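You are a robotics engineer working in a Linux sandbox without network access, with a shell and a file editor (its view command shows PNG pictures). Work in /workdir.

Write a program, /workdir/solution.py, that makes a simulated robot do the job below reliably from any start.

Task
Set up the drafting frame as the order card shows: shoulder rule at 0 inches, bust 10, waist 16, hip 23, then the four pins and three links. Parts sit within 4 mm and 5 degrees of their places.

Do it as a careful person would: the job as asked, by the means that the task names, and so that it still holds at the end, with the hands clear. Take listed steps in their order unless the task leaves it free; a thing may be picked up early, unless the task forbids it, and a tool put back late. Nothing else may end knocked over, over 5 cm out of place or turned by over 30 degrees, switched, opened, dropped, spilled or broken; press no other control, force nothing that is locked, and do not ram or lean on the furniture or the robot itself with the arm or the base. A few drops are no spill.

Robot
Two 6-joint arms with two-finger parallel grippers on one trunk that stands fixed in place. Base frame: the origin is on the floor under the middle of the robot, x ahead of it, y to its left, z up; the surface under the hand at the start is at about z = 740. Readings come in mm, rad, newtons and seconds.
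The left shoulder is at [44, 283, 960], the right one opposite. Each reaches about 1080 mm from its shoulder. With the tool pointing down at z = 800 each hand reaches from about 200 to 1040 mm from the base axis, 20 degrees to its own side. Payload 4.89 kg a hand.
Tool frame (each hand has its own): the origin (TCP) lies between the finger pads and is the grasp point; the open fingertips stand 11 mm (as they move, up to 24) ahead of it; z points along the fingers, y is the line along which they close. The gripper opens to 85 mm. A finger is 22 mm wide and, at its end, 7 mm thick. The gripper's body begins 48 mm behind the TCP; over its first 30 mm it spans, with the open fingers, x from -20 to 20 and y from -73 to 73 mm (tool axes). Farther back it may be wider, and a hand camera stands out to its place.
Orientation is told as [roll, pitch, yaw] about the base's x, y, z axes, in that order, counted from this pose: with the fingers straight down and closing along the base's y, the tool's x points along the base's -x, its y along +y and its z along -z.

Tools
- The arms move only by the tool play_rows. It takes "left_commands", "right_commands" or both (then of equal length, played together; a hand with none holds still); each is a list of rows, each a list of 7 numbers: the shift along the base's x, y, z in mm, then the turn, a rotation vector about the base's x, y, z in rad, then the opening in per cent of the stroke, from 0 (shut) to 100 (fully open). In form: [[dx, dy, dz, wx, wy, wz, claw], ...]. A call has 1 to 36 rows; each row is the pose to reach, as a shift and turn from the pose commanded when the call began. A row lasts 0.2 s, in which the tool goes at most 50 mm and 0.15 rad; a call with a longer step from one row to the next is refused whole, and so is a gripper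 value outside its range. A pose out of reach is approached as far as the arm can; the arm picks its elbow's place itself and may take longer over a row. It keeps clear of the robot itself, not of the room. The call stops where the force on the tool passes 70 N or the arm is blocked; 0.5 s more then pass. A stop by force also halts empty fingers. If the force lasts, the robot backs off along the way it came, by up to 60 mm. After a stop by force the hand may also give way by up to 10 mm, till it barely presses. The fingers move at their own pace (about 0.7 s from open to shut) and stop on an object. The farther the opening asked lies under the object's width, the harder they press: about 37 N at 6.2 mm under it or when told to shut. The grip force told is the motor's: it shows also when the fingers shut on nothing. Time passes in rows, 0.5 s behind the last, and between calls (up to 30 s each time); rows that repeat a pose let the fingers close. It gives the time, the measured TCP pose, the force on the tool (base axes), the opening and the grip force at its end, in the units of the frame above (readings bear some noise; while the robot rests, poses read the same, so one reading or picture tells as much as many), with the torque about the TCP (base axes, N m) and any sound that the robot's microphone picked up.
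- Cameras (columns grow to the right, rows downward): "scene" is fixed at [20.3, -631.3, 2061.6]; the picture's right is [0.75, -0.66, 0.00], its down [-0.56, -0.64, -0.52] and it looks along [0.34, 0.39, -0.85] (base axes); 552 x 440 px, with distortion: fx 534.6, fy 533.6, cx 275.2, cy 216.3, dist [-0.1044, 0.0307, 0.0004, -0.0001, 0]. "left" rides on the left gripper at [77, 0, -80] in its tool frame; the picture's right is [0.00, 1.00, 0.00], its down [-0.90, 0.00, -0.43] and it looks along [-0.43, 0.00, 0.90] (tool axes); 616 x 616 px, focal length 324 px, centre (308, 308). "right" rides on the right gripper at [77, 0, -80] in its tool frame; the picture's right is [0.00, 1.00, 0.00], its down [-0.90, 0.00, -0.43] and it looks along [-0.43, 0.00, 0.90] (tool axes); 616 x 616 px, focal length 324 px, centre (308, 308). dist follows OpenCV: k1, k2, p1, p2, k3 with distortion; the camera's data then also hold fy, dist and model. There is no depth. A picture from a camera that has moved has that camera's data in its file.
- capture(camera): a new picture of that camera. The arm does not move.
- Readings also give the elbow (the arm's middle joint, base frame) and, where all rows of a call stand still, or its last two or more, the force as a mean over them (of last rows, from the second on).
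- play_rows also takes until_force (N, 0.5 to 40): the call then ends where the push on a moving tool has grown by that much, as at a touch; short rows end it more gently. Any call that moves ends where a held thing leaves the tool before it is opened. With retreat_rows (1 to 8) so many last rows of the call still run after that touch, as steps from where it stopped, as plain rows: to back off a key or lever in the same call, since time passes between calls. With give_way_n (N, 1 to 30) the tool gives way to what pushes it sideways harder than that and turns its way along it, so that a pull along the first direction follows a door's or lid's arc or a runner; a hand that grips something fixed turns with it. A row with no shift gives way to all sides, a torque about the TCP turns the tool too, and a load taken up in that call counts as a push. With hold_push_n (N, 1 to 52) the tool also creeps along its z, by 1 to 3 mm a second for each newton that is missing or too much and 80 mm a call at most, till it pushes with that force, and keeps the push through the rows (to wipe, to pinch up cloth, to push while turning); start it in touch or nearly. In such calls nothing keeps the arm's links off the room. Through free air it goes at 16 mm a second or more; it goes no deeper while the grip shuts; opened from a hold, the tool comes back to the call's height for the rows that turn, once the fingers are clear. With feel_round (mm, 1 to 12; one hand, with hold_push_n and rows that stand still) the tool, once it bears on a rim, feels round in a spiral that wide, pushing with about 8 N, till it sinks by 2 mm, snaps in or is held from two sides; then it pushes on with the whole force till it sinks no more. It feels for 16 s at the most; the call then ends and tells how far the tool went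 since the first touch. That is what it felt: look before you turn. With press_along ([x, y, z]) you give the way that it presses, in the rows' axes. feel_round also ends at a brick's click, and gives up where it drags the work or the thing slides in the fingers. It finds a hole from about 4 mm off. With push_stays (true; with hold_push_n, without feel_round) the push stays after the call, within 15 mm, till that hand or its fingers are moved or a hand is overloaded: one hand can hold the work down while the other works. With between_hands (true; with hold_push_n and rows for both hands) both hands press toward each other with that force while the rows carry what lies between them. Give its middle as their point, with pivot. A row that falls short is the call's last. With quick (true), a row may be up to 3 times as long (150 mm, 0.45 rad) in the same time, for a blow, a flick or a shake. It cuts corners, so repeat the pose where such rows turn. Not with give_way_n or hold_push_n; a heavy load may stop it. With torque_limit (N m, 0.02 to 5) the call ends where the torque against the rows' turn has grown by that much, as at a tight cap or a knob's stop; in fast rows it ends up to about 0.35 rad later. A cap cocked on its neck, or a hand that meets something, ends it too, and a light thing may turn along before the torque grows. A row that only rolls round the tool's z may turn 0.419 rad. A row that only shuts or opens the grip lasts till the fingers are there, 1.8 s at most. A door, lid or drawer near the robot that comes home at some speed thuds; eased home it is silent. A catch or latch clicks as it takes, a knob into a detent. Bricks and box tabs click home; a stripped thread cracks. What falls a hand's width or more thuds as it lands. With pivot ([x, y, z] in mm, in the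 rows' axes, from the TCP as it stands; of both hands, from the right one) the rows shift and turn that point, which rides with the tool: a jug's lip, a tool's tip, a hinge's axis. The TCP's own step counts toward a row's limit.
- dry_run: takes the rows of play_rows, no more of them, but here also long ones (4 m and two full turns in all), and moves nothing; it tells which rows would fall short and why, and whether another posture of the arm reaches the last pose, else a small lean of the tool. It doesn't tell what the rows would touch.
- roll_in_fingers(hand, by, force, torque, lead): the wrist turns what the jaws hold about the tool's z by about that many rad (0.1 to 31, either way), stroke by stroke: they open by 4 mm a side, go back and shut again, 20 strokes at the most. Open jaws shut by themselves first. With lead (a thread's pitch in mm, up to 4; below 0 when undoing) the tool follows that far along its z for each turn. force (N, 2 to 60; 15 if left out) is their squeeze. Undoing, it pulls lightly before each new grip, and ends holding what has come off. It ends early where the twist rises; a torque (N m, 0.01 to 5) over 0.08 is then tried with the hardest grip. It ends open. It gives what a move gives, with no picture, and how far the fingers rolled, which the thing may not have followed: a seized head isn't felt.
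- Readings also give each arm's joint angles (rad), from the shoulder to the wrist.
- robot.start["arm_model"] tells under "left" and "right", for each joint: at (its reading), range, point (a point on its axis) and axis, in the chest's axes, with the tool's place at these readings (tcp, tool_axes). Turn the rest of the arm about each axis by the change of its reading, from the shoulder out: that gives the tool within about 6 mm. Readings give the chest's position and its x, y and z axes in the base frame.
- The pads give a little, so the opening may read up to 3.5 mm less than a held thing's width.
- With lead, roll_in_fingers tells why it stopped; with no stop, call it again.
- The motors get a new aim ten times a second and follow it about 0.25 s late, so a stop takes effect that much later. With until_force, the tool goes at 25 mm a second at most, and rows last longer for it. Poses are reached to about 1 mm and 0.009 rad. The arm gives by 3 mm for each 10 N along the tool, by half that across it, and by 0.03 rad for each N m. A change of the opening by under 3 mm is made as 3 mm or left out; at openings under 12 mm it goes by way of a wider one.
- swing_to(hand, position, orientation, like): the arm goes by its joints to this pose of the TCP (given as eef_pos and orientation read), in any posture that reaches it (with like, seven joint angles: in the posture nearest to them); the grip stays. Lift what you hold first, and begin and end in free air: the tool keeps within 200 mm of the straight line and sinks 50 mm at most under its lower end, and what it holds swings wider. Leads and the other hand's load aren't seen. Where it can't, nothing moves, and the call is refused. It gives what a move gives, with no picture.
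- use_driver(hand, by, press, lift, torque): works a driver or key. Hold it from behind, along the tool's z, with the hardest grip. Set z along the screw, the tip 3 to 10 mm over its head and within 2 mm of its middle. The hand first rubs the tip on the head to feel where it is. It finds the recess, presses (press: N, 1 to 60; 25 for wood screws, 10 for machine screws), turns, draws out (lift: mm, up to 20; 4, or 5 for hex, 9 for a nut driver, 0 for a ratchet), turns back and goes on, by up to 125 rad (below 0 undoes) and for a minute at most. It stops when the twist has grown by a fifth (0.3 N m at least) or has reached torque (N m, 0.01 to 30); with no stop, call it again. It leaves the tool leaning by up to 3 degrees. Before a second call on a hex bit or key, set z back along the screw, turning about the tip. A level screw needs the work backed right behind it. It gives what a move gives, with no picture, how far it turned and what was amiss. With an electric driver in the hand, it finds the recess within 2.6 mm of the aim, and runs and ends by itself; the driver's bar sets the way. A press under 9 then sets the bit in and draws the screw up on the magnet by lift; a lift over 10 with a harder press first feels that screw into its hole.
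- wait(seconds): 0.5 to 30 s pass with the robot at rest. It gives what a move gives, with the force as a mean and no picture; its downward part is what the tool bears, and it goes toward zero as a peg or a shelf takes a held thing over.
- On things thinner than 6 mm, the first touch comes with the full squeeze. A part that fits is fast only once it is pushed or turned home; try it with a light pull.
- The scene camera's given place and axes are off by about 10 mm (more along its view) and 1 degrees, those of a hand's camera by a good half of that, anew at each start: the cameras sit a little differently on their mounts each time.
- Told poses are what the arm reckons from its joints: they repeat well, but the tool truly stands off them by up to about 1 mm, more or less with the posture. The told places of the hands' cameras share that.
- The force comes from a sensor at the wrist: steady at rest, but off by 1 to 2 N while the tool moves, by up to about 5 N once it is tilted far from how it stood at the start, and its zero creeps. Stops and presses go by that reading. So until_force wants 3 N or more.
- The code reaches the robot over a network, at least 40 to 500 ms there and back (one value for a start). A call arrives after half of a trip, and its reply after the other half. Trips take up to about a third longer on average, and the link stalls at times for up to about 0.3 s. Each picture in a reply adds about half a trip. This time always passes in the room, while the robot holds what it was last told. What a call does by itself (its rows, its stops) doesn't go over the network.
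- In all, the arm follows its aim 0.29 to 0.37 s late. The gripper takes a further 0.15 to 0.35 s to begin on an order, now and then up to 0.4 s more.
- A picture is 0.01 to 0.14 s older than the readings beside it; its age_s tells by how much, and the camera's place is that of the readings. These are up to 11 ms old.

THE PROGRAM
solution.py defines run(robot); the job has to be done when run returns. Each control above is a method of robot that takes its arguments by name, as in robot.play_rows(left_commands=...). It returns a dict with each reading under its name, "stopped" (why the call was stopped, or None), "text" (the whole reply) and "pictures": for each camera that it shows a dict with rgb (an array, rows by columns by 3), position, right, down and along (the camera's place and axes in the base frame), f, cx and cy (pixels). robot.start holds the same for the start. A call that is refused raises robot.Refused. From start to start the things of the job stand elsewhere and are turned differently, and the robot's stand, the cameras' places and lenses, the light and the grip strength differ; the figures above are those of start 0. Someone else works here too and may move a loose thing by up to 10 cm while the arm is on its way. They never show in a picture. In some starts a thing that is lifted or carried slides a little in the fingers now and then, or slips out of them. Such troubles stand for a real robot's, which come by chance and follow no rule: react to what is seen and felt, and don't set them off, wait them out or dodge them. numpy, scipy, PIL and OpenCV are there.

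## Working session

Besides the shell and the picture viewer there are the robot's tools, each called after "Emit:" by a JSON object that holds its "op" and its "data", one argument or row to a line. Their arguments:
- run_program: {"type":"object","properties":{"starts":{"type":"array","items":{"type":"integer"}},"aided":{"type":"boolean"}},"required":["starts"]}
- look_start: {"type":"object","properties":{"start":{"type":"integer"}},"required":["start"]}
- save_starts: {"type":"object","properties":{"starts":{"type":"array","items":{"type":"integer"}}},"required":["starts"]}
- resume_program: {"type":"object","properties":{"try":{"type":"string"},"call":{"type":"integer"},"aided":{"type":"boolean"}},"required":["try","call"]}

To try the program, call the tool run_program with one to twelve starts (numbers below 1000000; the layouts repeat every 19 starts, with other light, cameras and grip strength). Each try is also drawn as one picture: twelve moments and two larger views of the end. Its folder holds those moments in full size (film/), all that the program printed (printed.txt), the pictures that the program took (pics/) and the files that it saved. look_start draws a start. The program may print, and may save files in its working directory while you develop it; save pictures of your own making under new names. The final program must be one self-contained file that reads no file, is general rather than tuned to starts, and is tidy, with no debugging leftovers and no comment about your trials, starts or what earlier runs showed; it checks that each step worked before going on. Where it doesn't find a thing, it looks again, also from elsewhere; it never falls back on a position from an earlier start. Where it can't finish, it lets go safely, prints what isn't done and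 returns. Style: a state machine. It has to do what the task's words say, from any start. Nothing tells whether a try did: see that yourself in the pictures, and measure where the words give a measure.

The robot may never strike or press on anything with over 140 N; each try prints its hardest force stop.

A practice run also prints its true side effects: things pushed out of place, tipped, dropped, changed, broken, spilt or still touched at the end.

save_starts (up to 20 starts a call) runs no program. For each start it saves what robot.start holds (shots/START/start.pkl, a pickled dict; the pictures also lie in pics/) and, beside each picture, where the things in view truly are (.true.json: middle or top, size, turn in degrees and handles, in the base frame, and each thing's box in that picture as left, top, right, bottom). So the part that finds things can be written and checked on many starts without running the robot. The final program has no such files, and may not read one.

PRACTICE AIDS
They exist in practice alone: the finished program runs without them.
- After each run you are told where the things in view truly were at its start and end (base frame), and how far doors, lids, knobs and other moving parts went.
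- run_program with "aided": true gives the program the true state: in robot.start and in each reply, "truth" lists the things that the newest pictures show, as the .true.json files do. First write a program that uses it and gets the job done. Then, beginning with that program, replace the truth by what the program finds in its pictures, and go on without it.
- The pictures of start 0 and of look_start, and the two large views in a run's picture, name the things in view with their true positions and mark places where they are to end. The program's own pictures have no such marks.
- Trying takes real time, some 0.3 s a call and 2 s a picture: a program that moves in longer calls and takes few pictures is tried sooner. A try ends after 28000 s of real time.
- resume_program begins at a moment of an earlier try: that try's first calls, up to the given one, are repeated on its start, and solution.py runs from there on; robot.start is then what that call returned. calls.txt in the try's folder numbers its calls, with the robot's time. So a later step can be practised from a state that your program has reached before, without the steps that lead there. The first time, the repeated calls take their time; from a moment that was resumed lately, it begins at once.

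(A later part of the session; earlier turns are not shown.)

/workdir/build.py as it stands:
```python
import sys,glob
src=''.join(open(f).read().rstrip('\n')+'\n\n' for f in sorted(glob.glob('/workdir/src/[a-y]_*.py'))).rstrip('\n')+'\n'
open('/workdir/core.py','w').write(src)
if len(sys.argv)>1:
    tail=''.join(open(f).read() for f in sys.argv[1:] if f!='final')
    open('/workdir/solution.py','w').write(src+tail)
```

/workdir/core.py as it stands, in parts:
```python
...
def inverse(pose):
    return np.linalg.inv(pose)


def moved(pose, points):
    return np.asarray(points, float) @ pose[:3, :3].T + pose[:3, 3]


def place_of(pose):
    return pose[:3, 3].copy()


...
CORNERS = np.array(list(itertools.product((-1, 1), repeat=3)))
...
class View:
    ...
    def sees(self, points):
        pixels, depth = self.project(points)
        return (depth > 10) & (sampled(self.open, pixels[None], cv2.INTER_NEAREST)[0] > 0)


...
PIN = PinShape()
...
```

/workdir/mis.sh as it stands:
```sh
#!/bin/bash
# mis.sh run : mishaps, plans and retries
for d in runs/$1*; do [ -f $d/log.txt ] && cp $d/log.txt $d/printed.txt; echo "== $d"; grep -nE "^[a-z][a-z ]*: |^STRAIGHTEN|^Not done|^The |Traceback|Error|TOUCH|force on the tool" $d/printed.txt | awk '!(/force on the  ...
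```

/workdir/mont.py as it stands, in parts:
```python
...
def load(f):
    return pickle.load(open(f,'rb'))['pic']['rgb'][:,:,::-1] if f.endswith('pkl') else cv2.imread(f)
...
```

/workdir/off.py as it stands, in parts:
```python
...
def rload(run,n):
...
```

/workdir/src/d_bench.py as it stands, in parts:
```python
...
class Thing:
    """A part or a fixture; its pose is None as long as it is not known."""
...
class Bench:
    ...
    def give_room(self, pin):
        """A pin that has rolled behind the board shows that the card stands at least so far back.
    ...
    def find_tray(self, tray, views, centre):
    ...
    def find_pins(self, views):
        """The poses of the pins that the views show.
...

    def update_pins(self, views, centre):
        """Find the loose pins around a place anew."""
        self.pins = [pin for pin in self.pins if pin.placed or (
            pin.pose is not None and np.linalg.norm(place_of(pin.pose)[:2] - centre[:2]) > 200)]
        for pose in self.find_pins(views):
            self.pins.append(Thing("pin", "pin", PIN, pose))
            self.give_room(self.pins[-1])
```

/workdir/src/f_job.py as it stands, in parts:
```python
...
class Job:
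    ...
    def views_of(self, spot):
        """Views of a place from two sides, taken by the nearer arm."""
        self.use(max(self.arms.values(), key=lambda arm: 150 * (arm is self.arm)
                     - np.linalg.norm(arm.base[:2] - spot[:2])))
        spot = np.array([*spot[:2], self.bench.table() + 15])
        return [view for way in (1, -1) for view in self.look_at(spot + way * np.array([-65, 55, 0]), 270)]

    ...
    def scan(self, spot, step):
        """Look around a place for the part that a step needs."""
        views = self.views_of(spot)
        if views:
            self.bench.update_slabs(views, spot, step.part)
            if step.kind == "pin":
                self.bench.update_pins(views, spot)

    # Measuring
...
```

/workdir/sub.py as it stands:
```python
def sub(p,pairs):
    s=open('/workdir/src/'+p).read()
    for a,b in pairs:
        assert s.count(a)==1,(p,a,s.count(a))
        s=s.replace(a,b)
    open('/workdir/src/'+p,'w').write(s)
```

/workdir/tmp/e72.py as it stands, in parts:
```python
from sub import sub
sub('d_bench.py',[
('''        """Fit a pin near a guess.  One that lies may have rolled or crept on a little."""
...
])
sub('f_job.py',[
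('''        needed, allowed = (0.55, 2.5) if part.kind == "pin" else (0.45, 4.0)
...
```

Emit:
{"op": "run_program", "data": {
  "starts": [211,212,219,221,222,226],
  "aided": true
}}

```text
start 211: the program ran to its end; ended at 713 s after 408 calls; force stops 0; side effects: none; picture: runs/028_start211/film.png
truly, at the start (base frame, mm): drafting board middle [611.0, 59.0, 754.0], turned -87.0 degrees; white shoulder rule middle [618.0, 502.0, 757.0], turned -90.0 degrees; width pin middle [410.0, -461.0, 748.0], turned -91.0 degrees; yellow bust rule middle [618.0, 626.0, 757.0], turned -90.0 degrees; width pin middle [554.0, -510.0, 761.0], turned -4.0 degrees; green waist rule middle [618.0, 440.0, 757.0], turned -90.0 degrees; width pin middle [624.0, -511.0, 761.0], turned -105.0 degrees; blue hip rule middle [618.0, 564.0, 757.0], turned -90.0 degrees; width pin middle [666.0, -465.0, 768.0], turned 91.0 degrees; long link middle [603.0, -320.0, 760.0], turned 1.0 degrees; short link middle [604.0, -370.0, 760.0], turned 1.0 degrees; medium link middle [605.0, -420.0, 760.0], turned 1.0 degrees; link board middle [605.0, -398.0, 748.0], turned -89.0 degrees; rule board middle [618.0, 533.0, 746.0], turned -90.0 degrees; order card middle [960.0, 65.0, 873.0], turned -99.0 degrees
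truly, at the end (base frame, mm): drafting board middle [611.0, 59.0, 754.0], turned -87.0 degrees; white shoulder rule middle [604.0, 351.0, 759.0], turned -87.0 degrees; yellow bust rule middle [616.0, 97.0, 759.0], turned -87.0 degrees; green waist rule middle [623.0, -55.0, 759.0], turned -87.0 degrees; width pin middle [742.0, 103.0, 776.0], turned -88.0 degrees; blue hip rule middle [632.0, -234.0, 759.0], turned -88.0 degrees; width pin middle [679.0, 355.0, 776.0], turned 121.0 degrees; long link middle [711.0, 229.0, 778.0], turned -76.0 degrees; short link middle [720.0, 25.0, 787.0], turned 74.0 degrees; rule board middle [618.0, 533.0, 746.0], turned -90.0 degrees; link board middle [605.0, -398.0, 748.0], turned -89.0 degrees
solution.py:2521: UserWarning: Gimbal lock detected. Setting third angle to zero since it is not possible to uniquely determine all angles.
  try: after(self, r, time.process_time() - t, *a)
shoulder pin: GIVEN UP
back: pin [ -30.  -203.    38.8] r[ -0.    9.  -16.2] 0.0s
bust pin: it is no longer where it was
bust pin: GIVEN UP
back: pin [ -30.  -203.    38.5] r[ -0.1   0.1 -77.9] 0.0s
waist pin: GIVEN UP
back: pin [ -30.  -203.    38.8] r[ -0.2   9.2 -92.8] 0.0s
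hip pin: GIVEN UP
back: pin [ -30. -203.   32.] r[156.9  89.7 -26.9] 0.0s
The drafting frame is set up.

start 212: the program ran to its end; ended at 1120 s after 555 calls; force stops 0; side effects: none; picture: runs/028_start212/film.png
truly, at the start (base frame, mm): drafting board middle [707.0, 0.0, 754.0], turned -89.0 degrees; white shoulder rule middle [723.0, 452.0, 757.0], turned -89.0 degrees; width pin middle [577.0, -591.0, 748.0], turned 1.0 degrees; yellow bust rule middle [698.0, 597.0, 757.0], turned 84.0 degrees; width pin middle [640.0, -521.0, 768.0], turned 90.0 degrees; green waist rule middle [725.0, 390.0, 757.0], turned -89.0 degrees; width pin middle [733.0, -591.0, 761.0], turned 12.0 degrees; blue hip rule middle [722.0, 514.0, 757.0], turned -89.0 degrees; width pin middle [814.0, -587.0, 748.0], turned -179.0 degrees; long link middle [700.0, -375.0, 760.0], turned 0.0 degrees; short link middle [700.0, -425.0, 760.0], turned 0.0 degrees; medium link middle [700.0, -475.0, 760.0], turned 0.0 degrees; link board middle [700.0, -453.0, 748.0], turned -90.0 degrees; rule board middle [723.0, 483.0, 746.0], turned -89.0 degrees
truly, at the end (base frame, mm): drafting board middle [707.0, 0.0, 754.0], turned -89.0 degrees; white shoulder rule middle [709.0, 292.0, 759.0], turned -89.0 degrees; width pin middle [792.0, -113.0, 776.0], turned -155.0 degrees; yellow bust rule middle [714.0, 38.0, 759.0], turned -89.0 degrees; width pin middle [840.0, 40.0, 776.0], turned 104.0 degrees; green waist rule middle [717.0, -114.0, 759.0], turned -89.0 degrees; width pin middle [783.0, 293.0, 776.0], turned 89.0 degrees; blue hip rule middle [720.0, -292.0, 759.0], turned -89.0 degrees; long link middle [812.0, 166.0, 778.0], turned 103.0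 degrees; short link middle [816.0, -36.0, 787.0], turned 72.0 degrees; medium link middle [831.0, -200.0, 778.0], turned -66.0 degrees
bust rule: GIVEN UP
back: bust rule [  1.7 597.8  28.9] r[  0.1  -0.7 172.6] 0.0s
waist rule: GIVEN UP
back: waist rule [ 24.5 387.5  27.9] r[ 0.1 -0.4 -0.3] 0.0s
hip rule: GIVEN UP
back: hip rule [ 24.1 511.4  27.8] r[ 0.3 -0.3 -0.3] 0.0s
bust pin: GIVEN UP
back: pin [ -30.  -203.    38.8] r[  0.    9.3 -31.1] 0.0s
waist pin: GIVEN UP
back: pin [ -30.  -203.    32.8] r[ -0.9 -80.7  90.9] 0.0s
hip pin: GIVEN UP
back: pin [  56.8 -292.4   40.1] r[-0.1  0.3  0.4] 0.0s
short link: GIVEN UP
back: short link [ -15.1 -424.5   30.8] r[-0.3  0.4 -0.9] 0.0s
The drafting frame is set up.

start 219: the program ran to its end; ended at 623 s after 351 calls; force stops 0; side effects: none; picture: runs/028_start219/film.png
truly, at the start (base frame, mm): drafting board middle [670.0, 17.0, 754.0], turned -90.0 degrees; white shoulder rule middle [668.0, 452.0, 757.0], turned -90.0 degrees; width pin middle [463.0, -495.0, 748.0], turned 84.0 degrees; yellow bust rule middle [668.0, 576.0, 757.0], turned -90.0 degrees; width pin middle [621.0, -595.0, 748.0], turned -179.0 degrees; green waist rule middle [668.0, 390.0, 757.0], turned -90.0 degrees; width pin middle [679.0, -515.0, 768.0], turned 87.0 degrees; blue hip rule middle [668.0, 514.0, 757.0], turned -90.0 degrees; width pin middle [739.0, -518.0, 768.0], turned 87.0 degrees; long link middle [687.0, -369.0, 760.0], turned -3.0 degrees; short link middle [684.0, -419.0, 760.0], turned -3.0 degrees; medium link middle [682.0, -469.0, 760.0], turned -3.0 degrees; link board middle [683.0, -447.0, 748.0], turned -93.0 degrees
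truly, at the end (base frame, mm): drafting board middle [670.0, 17.0, 754.0], turned -90.0 degrees; white shoulder rule middle [678.0, 309.0, 759.0], turned -90.0 degrees; yellow bust rule middle [677.0, 55.0, 759.0], turned -90.0 degrees; green waist rule middle [677.0, -98.0, 759.0], turned -90.0 degrees; width pin middle [753.0, 308.0, 776.0], turned 148.0 degrees; blue hip rule middle [677.0, -275.0, 759.0], turned -90.0 degrees; width pin middle [803.0, 54.0, 776.0], turned 134.0 degrees; long link middle [777.0, 181.0, 778.0], turned 101.0 degrees; short link middle [777.0, -22.0, 787.0], turned 71.0 degrees; medium link middle [790.0, -186.0, 778.0], turned -67.0 degrees; rule board middle [668.0, 483.0, 746.0], turned -90.0 degrees; link board middle [683.0, -447.0, 748.0], turned -93.0 degrees
waist pin: GIVEN UP
back: pin [ -30.  -203.    32.8] r[  0.6 -80.8  90.7] 0.0s
hip pin: GIVEN UP
back: pin [ -30. -203.   32.] r[ -0.   89.9 174.3] 0.0s
The drafting frame is set up.

start 221: the program ran to its end; ended at 898 s after 502 calls; force stops 0; side effects: none; picture: runs/028_start221/film.png
truly, at the start (base frame, mm): drafting board middle [717.0, 48.0, 754.0], turned -90.0 degrees; white shoulder rule middle [706.0, 488.0, 757.0], turned -89.0 degrees; width pin middle [582.0, -545.0, 748.0], turned -3.0 degrees; yellow bust rule middle [691.0, 609.0, 757.0], turned 96.0 degrees; width pin middle [660.0, -478.0, 768.0], turned 89.0 degrees; green waist rule middle [707.0, 426.0, 757.0], turned -89.0 degrees; width pin middle [708.0, -548.0, 748.0], turned -2.0 degrees; blue hip rule middle [706.0, 550.0, 757.0], turned -89.0 degrees; width pin middle [780.0, -481.0, 768.0], turned 89.0 degrees; long link middle [723.0, -334.0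, 760.0], turned -1.0 degrees; short link middle [722.0, -384.0, 760.0], turned -1.0 degrees; medium link middle [721.0, -434.0, 760.0], turned -1.0 degrees; link board middle [721.0, -412.0, 748.0], turned -91.0 degrees
truly, at the end (base frame, mm): drafting board middle [717.0, 48.0, 754.0], turned -90.0 degrees; white shoulder rule middle [726.0, 340.0, 759.0], turned -90.0 degrees; yellow bust rule middle [725.0, 86.0, 759.0], turned -90.0 degrees; width pin middle [850.0, 86.0, 776.0], turned 102.0 degrees; green waist rule middle [724.0, -67.0, 759.0], turned -91.0 degrees; blue hip rule middle [723.0, -244.0, 759.0], turned -90.0 degrees; width pin middle [800.0, 339.0, 776.0], turned 117.0 degrees; long link middle [825.0, 212.0, 778.0], turned 101.0 degrees; short link middle [825.0, 9.0, 787.0], turned 72.0 degrees; medium link middle [837.0, -157.0, 778.0], turned -67.0 degrees; rule board middle [706.0, 519.0, 746.0], turned -89.0 degrees
shoulder rule: GIVEN UP
back: shoulder rule [-13.6 440.8  27.7] r[ 0.2 -0.2  1.3] 0.0s
hip rule: GIVEN UP
back: hip rule [-14.5 502.8  28.1] r[ 0.4 -0.3  1.2] 0.0s
shoulder pin: GIVEN UP
back: pin [ -30.  -203.    38.8] r[ -0.    8.8 -15.9] 0.0s
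bust pin: GIVEN UP
back: pin [ -30.  -203.    38.8] r[ -0.1   8.9 -16.2] 0.0s
waist pin: GIVEN UP
back: pin [ -30.  -203.    32.8] r[ -0.6 -80.7  89.3] 0.0s
hip pin: GIVEN UP
back: pin [ -30. -203.   32.] r[-63.2 -89.8 150.4] 0.0s
The drafting frame is set up.

start 222: the program ran to its end; ended at 840 s after 496 calls; force stops 0; side effects: none; picture: runs/028_start222/film.png
truly, at the start (base frame, mm): drafting board middle [755.0, -93.0, 754.0], turned -91.0 degrees; white shoulder rule middle [768.0, 352.0, 757.0], turned -90.0 degrees; width pin middle [646.0, -632.0, 768.0], turned 94.0 degrees; yellow bust rule middle [737.0, 505.0, 755.0], turned -83.0 degrees; width pin middle [706.0, -627.0, 768.0], turned 94.0 degrees; green waist rule middle [768.0, 290.0, 757.0], turned -90.0 degrees; width pin middle [758.0, -708.0, 748.0], turned -171.0 degrees; blue hip rule middle [768.0, 414.0, 757.0], turned -90.0 degrees; width pin middle [825.0, -619.0, 768.0], turned 94.0 degrees; long link middle [788.0, -482.0, 760.0], turned -174.0 degrees; short link middle [759.0, -527.0, 760.0], turned 4.0 degrees; medium link middle [762.0, -577.0, 760.0], turned 4.0 degrees; link board middle [761.0, -555.0, 748.0], turned -86.0 degrees
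truly, at the end (base frame, mm): drafting board middle [755.0, -93.0, 754.0], turned -91.0 degrees; white shoulder rule middle [768.0, 199.0, 759.0], turned -91.0 degrees; width pin middle [889.0, -58.0, 776.0], turned 108.0 degrees; yellow bust rule middle [763.0, -55.0, 759.0], turned -91.0 degrees; width pin middle [843.0, 198.0, 776.0], turned 163.0 degrees; green waist rule middle [760.0, -209.0, 759.0], turned -91.0 degrees; width pin middle [907.0, -388.0, 776.0], turned -48.0 degrees; blue hip rule middle [756.0, -385.0, 759.0], turned -91.0 degrees; long link middle [866.0, 69.0, 778.0], turned -80.0 degrees; short link middle [862.0, -134.0, 787.0], turned 70.0 degrees; medium link middle [871.0, -299.0, 778.0], turned -68.0 degrees
waist rule: GIVEN UP
back: waist rule [  5.1 384.6  27.4] r[0.2 0.2 1.5] 0.0s
shoulder pin: GIVEN UP
back: pin [  82.  -523.5   31. ] r[ -0.    0.1 -24.7] 0.0s
bust pin: GIVEN UP
back: pin [ -30.  -203.    38.8] r[ -0.1   8.8 -24.9] 0.0s
waist pin: GIVEN UP
back: pin [ -30.  -203.    38.8] r[  0.1   9.2 -24.9] 0.0s
hip pin: GIVEN UP
back: pin [ -30.  -203.    32.8] r[ -0.6 -80.9 102.3] 0.0s
long link: GIVEN UP
back: long link [  41.9 -387.6   31. ] r[-0.  -0.3  6.9] 0.0s
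The drafting frame is set up.

start 226: the program ran to its end; ended at 734 s after 413 calls; force stops 0; side effects: none; picture: runs/028_start226/film.png
truly, at the start (base frame, mm): drafting board middle [761.0, -85.0, 754.0], turned -90.0 degrees; white shoulder rule middle [768.0, 352.0, 757.0], turned -90.0 degrees; width pin middle [690.0, -657.0, 761.0], turned 53.0 degrees; yellow bust rule middle [768.0, 476.0, 757.0], turned -90.0 degrees; width pin middle [690.0, -614.0, 768.0], turned 94.0 degrees; green waist rule middle [768.0, 290.0, 757.0], turned -90.0 degrees; width pin middle [750.0, -610.0, 768.0], turned 94.0 degrees; blue hip rule middle [768.0, 414.0, 757.0], turned -90.0 degrees; width pin middle [779.0, -704.0, 748.0], turned -180.0 degrees; long link middle [740.0, -464.0, 760.0], turned 4.0 degrees; short link middle [743.0, -514.0, 760.0], turned 4.0 degrees; medium link middle [747.0, -564.0, 760.0], turned 4.0 degrees; link board middle [745.0, -542.0, 748.0], turned -86.0 degrees; rule board middle [768.0, 383.0, 746.0], turned -90.0 degrees
truly, at the end (base frame, mm): drafting board middle [761.0, -85.0, 754.0], turned -90.0 degrees; white shoulder rule middle [768.0, 208.0, 759.0], turned -90.0 degrees; yellow bust rule middle [769.0, -47.0, 759.0], turned -90.0 degrees; width pin middle [894.0, -47.0, 776.0], turned 134.0 degrees; green waist rule middle [769.0, -199.0, 759.0], turned -90.0 degrees; width pin middle [844.0, 208.0, 776.0], turned 138.0 degrees; blue hip rule middle [769.0, -377.0, 759.0], turned -90.0 degrees; long link middle [869.0, 80.0, 778.0], turned 101.0 degrees; short link middle [869.0, -123.0, 787.0], turned 72.0 degrees; medium link middle [882.0, -288.0, 778.0], turned -67.0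 degrees
shoulder pin: GIVEN UP
back: pin [ -30.  -203.    38.8] r[ -0.2   9.  -26.1] 0.0s
hip pin: GIVEN UP
back: pin [ -30. -203.   32.] r[ 87.3 -89.8   2.7] 0.0s
long link: GIVEN UP
back: long link [ -21.8 -379.9   30.7] r[ 0.2 -0.1  3.9] 0.0s
The drafting frame is set up.
```

```bash
cd /workdir; ./mis.sh 028 >/dev/null; for r in runs/028_*; do echo $r; grep -A22 "^back: pin" $r/printed.txt | grep "^back\|   pin \[" | cut -c1-170; done
```

```text
runs/028_start211
back: pin [ -30.  -203.    38.8] r[ -0.    9.  -16.2] 0.0s
       pin [ 623.9 -511.7  754.4] r[-0.  0.  0.] [0. 0. 1.] TRUE [624.0, -511.0, 761.0] turn -105.0 tilt 0
       pin [ 553.8 -510.4  754.6] r[-0.  0.  0.] [0. 0. 1.] TRUE [554.0, -510.0, 761.0] turn -4.0 tilt 0
       pin [ 424.4 -458.9  754.5] r[-0.  0.  0.] [0. 0. 1.] TRUE [410.0, -461.0, 748.0] turn -91.0 tilt 90
       pin [ 623.9 -511.7  754.4] r[-0.  0.  0.] [0. 0. 1.] TRUE [624.0, -511.0, 761.0] turn -105.0 tilt 0
       pin [ 553.8 -510.4  754.6] r[-0.  0.  0.] [0. 0. 1.] TRUE [554.0, -510.0, 761.0] turn -4.0 tilt 0
       pin [ 424.4 -458.9  754.5] r[-0.  0.  0.] [0. 0. 1.] TRUE [410.0, -461.0, 748.0] turn -91.0 tilt 90
       pin [ 588.6 -146.2  768. ] r[-0. -0. -0.] [-0.  0.  1.] TRUE [589.0, -145.0, 775.0] turn 90.0 tilt 0
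back: pin [ -30.  -203.    38.5] r[ -0.1   0.1 -77.9] 0.0s
       pin [ 554.  -509.5  753.7] r[ 0. -0. -0.] [-0. -0.  1.] TRUE [554.0, -510.0, 761.0] turn -4.0 tilt 0
       pin [ 416.3 -461.9  747.4] r[-179.5   90.    -0.6] [-1.    0.02 -0.  ] TRUE [410.0, -461.0, 748.0] turn -91.0 tilt 90
       pin [ 554.  -509.5  753.7] r[ 0. -0. -0.] [-0. -0.  1.] TRUE [554.0, -510.0, 761.0] turn -4.0 tilt 0
       pin [ 416.3 -461.9  747.4] r[-179.5   90.    -0.6] [-1.    0.02 -0.  ] TRUE [410.0, -461.0, 748.0] turn -91.0 tilt 90
       pin [ 588.8 -145.5  768.2] r[ 0.  0. -0.] [ 0. -0.  1.] TRUE [589.0, -145.0, 775.0] turn -105.0 tilt 0
back: pin [ -30.  -203.    38.8] r[ -0.2   9.2 -92.8] 0.0s
       pin [ 416.3 -461.9  747.4] r[-179.5   90.    -0.6] [-1.    0.02 -0.  ] TRUE [410.0, -461.0, 748.0] turn -91.0 tilt 90
       pin [ 416.3 -461.9  747.4] r[-179.5   90.    -0.6] [-1.    0.02 -0.  ] TRUE [410.0, -461.0, 748.0] turn -91.0 tilt 90
       pin [ 589.2 -146.1  768.6] r[ 0. -0. -0.] [-0. -0.  1.] TRUE [589.0, -145.0, 775.0] turn -8.0 tilt 0
back: pin [ -30. -203.   32.] r[156.9  89.7 -26.9] 0.0s
       pin [ 587.  -144.6  761.7] r[   4.1   90.  -174.3] [-1.   -0.03  0.  ] TRUE [581.0, -145.0, 762.0] turn -91.0 tilt 90
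runs/028_start212
back: pin [ -30.  -203.    38.8] r[  0.    9.3 -31.1] 0.0s
       pin [ 576.9 -582.8  747.8] r[ -4.1  90.  -93.3] [ 0.01 -1.    0.  ] TRUE [577.0, -591.0, 748.0] turn 1.0 tilt 90
       pin [ 814.2 -579.5  747.8] r[ -4.6  90.  -94.4] [ 0. -1.  0.] TRUE [814.0, -587.0, 748.0] turn -179.0 tilt 90
       pin [ 576.9 -582.8  747.8] r[ -4.1  90.  -93.3] [ 0.01 -1.    0.  ] TRUE [577.0, -591.0, 748.0] turn 1.0 tilt 90
       pin [ 814.2 -579.5  747.8] r[ -4.6  90.  -94.4] [ 0. -1.  0.] TRUE [814.0, -587.0, 748.0] turn -179.0 tilt 90
       pin [ 680.6 -202.8  767.8] r[0. 0. 0.] [ 0. -0.  1.] TRUE [680.0, -203.0, 775.0] turn 89.0 tilt 0
back: pin [ -30.  -203.    32.8] r[ -0.9 -80.7  90.9] 0.0s
       pin [ 576.9 -582.8  747.8] r[ -4.1  90.  -93.3] [ 0.01 -1.    0.  ] TRUE [577.0, -591.0, 748.0] turn 1.0 tilt 90
       pin [ 576.9 -582.8  747.8] r[ -4.1  90.  -93.3] [ 0.01 -1.    0.  ] TRUE [577.0, -591.0, 748.0] turn 1.0 tilt 90
       pin [ 679.4 -204.5  761.4] r[ -62.1   90.  -151.1] [ 0.02 -1.    0.  ] TRUE [680.0, -212.0, 762.0] turn -179.0 tilt 90
back: pin [  56.8 -292.4   40.1] r[-0.1  0.3  0.4] 0.0s
       pin [ 770.1 -290.7  769.2] r[ 0.  -0.   1.1] [-0. -0.  1.] TRUE [770.0, -291.0, 776.0] turn 41.0 tilt 0
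runs/028_start219
back: pin [ -30.  -203.    32.8] r[  0.6 -80.8  90.7] 0.0s
       pin [ 469.6 -496.4  747.9] r[  2.6  90.  176.2] [-0.99  0.11  0.  ] TRUE [463.0, -495.0, 748.0] turn 84.0 tilt 90
       pin [ 469.6 -496.4  747.9] r[  2.6  90.  176.2] [-0.99  0.11  0.  ] TRUE [463.0, -495.0, 748.0] turn 84.0 tilt 90
       pin [ 639.3 -188.2  761.8] r[179.3  90.   90.1] [ 0.01 -1.   -0.  ] TRUE [640.0, -195.0, 762.0] turn -179.0 tilt 90
back: pin [ -30. -203.   32.] r[ -0.   89.9 174.3] 0.0s
       pin [ 637.8 -187.3  762. ] r[ -2.2  90.  171.7] [-0.99  0.11  0.  ] TRUE [632.0, -186.0, 762.0] turn 85.0 tilt 90
runs/028_start221
back: pin [ -30.  -203.    38.8] r[ -0.    8.8 -15.9] 0.0s
       pin [ 660.  -479.2  763. ] r[-0.   0.  -1.3] [0. 0. 1.] TRUE [660.0, -478.0, 768.0] turn 89.0 tilt 0
       pin [ 708.4 -541.   749.9] r[ -3.8  90.  -95.4] [-0.03 -1.    0.  ] TRUE [708.0, -548.0, 748.0] turn -2.0 tilt 90
       pin [ 582.7 -538.4  749.8] r[  1.5  90.  -92. ] [-0.06 -1.    0.  ] TRUE [582.0, -545.0, 748.0] turn -3.0 tilt 90
       pin [ 660.  -479.2  763. ] r[-0.   0.  -1.3] [0. 0. 1.] TRUE [660.0, -478.0, 768.0] turn 89.0 tilt 0
       pin [ 708.4 -541.   749.9] r[ -3.8  90.  -95.4] [-0.03 -1.    0.  ] TRUE [708.0, -548.0, 748.0] turn -2.0 tilt 90
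       pin [ 582.7 -538.4  749.8] r[  1.5  90.  -92. ] [-0.06 -1.    0.  ] TRUE [582.0, -545.0, 748.0] turn -3.0 tilt 90
       pin [ 686.7 -155.4  769.7] r[ 0.  0. -0.] [ 0. -0.  1.] TRUE [686.0, -154.0, 775.0] turn 88.0 tilt 0
back: pin [ -30.  -203.    38.8] r[ -0.1   8.9 -16.2] 0.0s
       pin [ 708.4 -541.   749.9] r[ -3.8  90.  -95.4] [-0.03 -1.    0.  ] TRUE [708.0, -548.0, 748.0] turn -2.0 tilt 90
       pin [ 582.7 -538.4  749.8] r[  1.5  90.  -92. ] [-0.06 -1.    0.  ] TRUE [582.0, -545.0, 748.0] turn -3.0 tilt 90
       pin [ 708.4 -541.   749.9] r[ -3.8  90.  -95.4] [-0.03 -1.    0.  ] TRUE [708.0, -548.0, 748.0] turn -2.0 tilt 90
       pin [ 582.7 -538.4  749.8] r[  1.5  90.  -92. ] [-0.06 -1.    0.  ] TRUE [582.0, -545.0, 748.0] turn -3.0 tilt 90
       pin [ 687.5 -156.2  769.8] r[ 0.  0. -0.] [ 0. -0.  1.] TRUE [687.0, -155.0, 775.0] turn 87.0 tilt 0
back: pin [ -30.  -203.    32.8] r[ -0.6 -80.7  89.3] 0.0s
       pin [ 582.7 -538.4  749.8] r[  1.5  90.  -92. ] [-0.06 -1.    0.  ] TRUE [582.0, -545.0, 748.0] turn -3.0 tilt 90
       pin [ 582.7 -538.4  749.8] r[  1.5  90.  -92. ] [-0.06 -1.    0.  ] TRUE [582.0, -545.0, 748.0] turn -3.0 tilt 90
       pin [ 687.3 -153.8  763.4] r[-179.    90.    87.7] [-0.06 -1.   -0.  ] TRUE [687.0, -160.0, 762.0] turn -3.0 tilt 90
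back: pin [ -30. -203.   32.] r[-63.2 -89.8 150.4] 0.0s
       pin [ 686.3 -156.2  764. ] r[ -2.1  90.  -98.5] [-0.11 -0.99  0.  ] TRUE [686.0, -163.0, 762.0] turn -3.0 tilt 90
runs/028_start222
back: pin [  82.  -523.5   31. ] r[ -0.    0.1 -24.7] 0.0s
       pin [ 645.4 -632.2  760.5] r[-0.   0.   4.1] [0. 0. 1.] TRUE [646.0, -632.0, 768.0] turn 94.0 tilt 0
       pin [ 705.1 -627.9  760.4] r[-0.   0.   4.1] [0. 0. 1.] TRUE [706.0, -627.0, 768.0] turn 94.0 tilt 0
       pin [ 756.7 -700.4  747.2] r[  4.6  90.  -76.1] [ 0.16 -0.99  0.  ] TRUE [758.0, -708.0, 748.0] turn -171.0 tilt 90
       pin [ 825.  -619.4  760.1] r[ 0.  -0.   4.2] [-0. -0.  1.] TRUE [825.0, -619.0, 768.0] turn 93.0 tilt 0
       pin [ 705.4 -627.9  760.6] r[0.  0.  4.2] [0. 0. 1.] TRUE [706.0, -627.0, 768.0] turn 94.0 tilt 0
       pin [ 645.6 -632.2  760.5] r[0.  0.  4.2] [ 0. -0.  1.] TRUE [646.0, -632.0, 768.0] turn 94.0 tilt 0
       pin [ 756.7 -701.4  746.9] r[  4.9  90.  -75.2] [ 0.17 -0.99  0.  ] TRUE [758.0, -708.0, 748.0] turn -171.0 tilt 90
back: pin [ -30.  -203.    38.8] r[ -0.1   8.8 -24.9] 0.0s
       pin [ 825.  -619.4  760.1] r[ 0.  -0.   4.2] [-0. -0.  1.] TRUE [825.0, -619.0, 768.0] turn 93.0 tilt 0
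       pin [ 756.7 -701.4  746.9] r[  4.9  90.  -75.2] [ 0.17 -0.99  0.  ] TRUE [758.0, -708.0, 748.0] turn -171.0 tilt 90
       pin [ 825.  -619.4  760.1] r[ 0.  -0.   4.2] [-0. -0.  1.] TRUE [825.0, -619.0, 768.0] turn 93.0 tilt 0
       pin [ 756.7 -701.4  746.9] r[  4.9  90.  -75.2] [ 0.17 -0.99  0.  ] TRUE [758.0, -708.0, 748.0] turn -171.0 tilt 90
       pin [ 719.4 -296.7  767.3] r[ 0.  0. -0.] [ 0. -0.  1.] TRUE [720.0, -296.0, 775.0] turn 93.0 tilt 0
back: pin [ -30.  -203.    38.8] r[  0.1   9.2 -24.9] 0.0s
       pin [ 756.7 -701.4  746.9] r[  4.9  90.  -75.2] [ 0.17 -0.99  0.  ] TRUE [758.0, -708.0, 748.0] turn -171.0 tilt 90
       pin [ 756.7 -701.4  746.9] r[  4.9  90.  -75.2] [ 0.17 -0.99  0.  ] TRUE [758.0, -708.0, 748.0] turn -171.0 tilt 90
       pin [ 718.3 -297.   767.5] r[ 0.  0. -0.] [ 0. -0.  1.] TRUE [719.0, -296.0, 775.0] turn 93.0 tilt 0
back: pin [ -30.  -203.    32.8] r[ -0.6 -80.9 102.3] 0.0s
       pin [ 719.7 -298.   760.9] r[-179.4   90.   100.6] [ 0.18 -0.98 -0.  ] TRUE [722.0, -305.0, 762.0] turn -169.0 tilt 90
runs/028_start226
back: pin [ -30.  -203.    38.8] r[ -0.2   9.  -26.1] 0.0s
       pin [ 691.1 -613.3  762.6] r[-0.   0.   3.8] [0. 0. 1.] TRUE [690.0, -614.0, 768.0] turn 94.0 tilt 0
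       pin [ 690.6 -657.1  755.4] r[-0. -0.  0.] [-0.  0.  1.] TRUE [690.0, -657.0, 761.0] turn 53.0 tilt 0
       pin [ 779.4 -697.3  748.8] r[  3.9  90.  -85.7] [ 0.01 -1.    0.  ] TRUE [779.0, -704.0, 748.0] turn -180.0 tilt 90
       pin [ 691.1 -613.3  762.6] r[-0.   0.   3.8] [0. 0. 1.] TRUE [690.0, -614.0, 768.0] turn 94.0 tilt 0
       pin [ 690.6 -657.1  755.4] r[-0. -0.  0.] [-0.  0.  1.] TRUE [690.0, -657.0, 761.0] turn 53.0 tilt 0
       pin [ 779.4 -697.3  748.8] r[  3.9  90.  -85.7] [ 0.01 -1.    0.  ] TRUE [779.0, -704.0, 748.0] turn -180.0 tilt 90
       pin [ 733.4 -288.6  768.9] r[ 0. -0.  0.] [-0. -0.  1.] TRUE [732.0, -289.0, 775.0] turn 93.0 tilt 0
back: pin [ -30. -203.   32.] r[ 87.3 -89.8   2.7] 0.0s
       pin [ 732.2 -288.5  762.7] r[-179.3   90.    89.2] [-0.03 -1.   -0.  ] TRUE [731.0, -296.0, 762.0] turn 180.0 tilt 90
```

```bash
cd /workdir; grep -B3 "no longer" runs/028_start211/printed.txt | cut -c1-220; cat > tmp/e73.py <<'E'
from sub import sub
sub('d_bench.py',[
('''    def update_pins(self, views, centre):
        """Find the loose pins around a place anew."""
        self.pins = [pin for pin in self.pins if pin.placed or (
            pin.pose is not None and np.linalg.norm(place_of(pin.pose)[:2] - centre[:2]) > 200)]
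        for pose in self.find_pins(views):
            self.pins.append(Thing("pin", "pin", PIN, pose))
            self.give_room(self.pins[-1])
''','''    def update_pins(self, views, centre, radius):
        """Find the loose pins around a place anew.  Returns the places of those that no view shows in full."""
        self.pins = [pin for pin in self.pins if pin.placed or (
            pin.pose is not None and np.linalg.norm(place_of(pin.pose)[:2] - centre[:2]) > radius)]
        found = self.find_pins(views) if views else []
        for pose in found:
            self.pins.append(Thing("pin", "pin", PIN, pose))
            self.give_room(self.pins[-1])
        return [place for place in map(place_of, found)
                if not any(view.sees(place + (20, 20, 0) * CORNERS).all() for view in views)]
'''),
])
sub('f_job.py',[
('''        """Look around a place for the part that a step needs."""
''','''        """Look around a place for the part that a step needs; a pin that is cut off gets views of its own."""
'''),
('''            if step.kind == "pin":
                self.bench.update_pins(views, spot)
''','''            for place in self.bench.update_pins(views, spot, 200) if step.kind == "pin" else ():
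                self.bench.update_pins(self.views_of(place), place, 45)
'''),
])
E
PYTHONPATH=. python3 tmp/e73.py; python3 build.py; cat > t53.py <<'E'
from off import *
import sys,re,os
for run in sorted(sum((glob.glob('runs/'+p+'*') for p in sys.argv[1:]),[])):
    txt=open(run+'/printed.txt').read(); out=[]
    for m in list(re.finditer(r'\[view (\d+) \w+\]\n   \[view (\d+) \w+\]\n    update',txt))[:14]:
        d=pickle.load(open('%s/v%03d.pkl'%(run,int(m.group(1))),'rb'))
        if 'pin' not in (d['step'] or ''): continue
        vs=[rload(run,int(n)) for n in m.groups()]
        B=vs[0].B; B.pins=[p for p in B.pins if p.placed]
        if B.link_tray.pose is None and vs[0].eye[1]<0: B.find_tray(B.link_tray,vs,moved(B.board.pose,(-20,-490,0)))
        g=B.update_pins(vs,np.zeros(3),1e4)
        if g: out.append('%s:%s'%(m.group(1),[np.round(moved(inverse(B.board.pose),p)).astype(int).tolist() for p in g]))
    print(run[5:],*out)
E
python3 t53.py 016 028
```

```text
APPROACH bust pin t=248
   [view 60 right]
    refit pin [ 422.5 -461.8  754.5] r[-0.  0. -0.] collar:52/0.25 inner:35/0.34 shaft:11/0.00 tip:5/0.00 TRUE [410.0, -461.0, 748.0] turn -91.0 tilt 90
bust pin: it is no longer where it was
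016_start100
016_start101
016_start102
016_start103
016_start104
016_start105
016_start106 84:[[30, 71, 8]]
016_start107
028_start211 43:[[-209, -508, 0]]
028_start212
028_start219
028_start221
028_start222
028_start226
```

```bash
cd /workdir; python3 build.py final; awk 'length>120' solution.py | wc -l; python3 -m pyflakes solution.py 2>&1 | head; rm -rf tmp/src_029; cp -r src tmp/src_029; cp solution.py tmp/solution_029.py
```

```text
0
python3.13: No module named pyflakes
```

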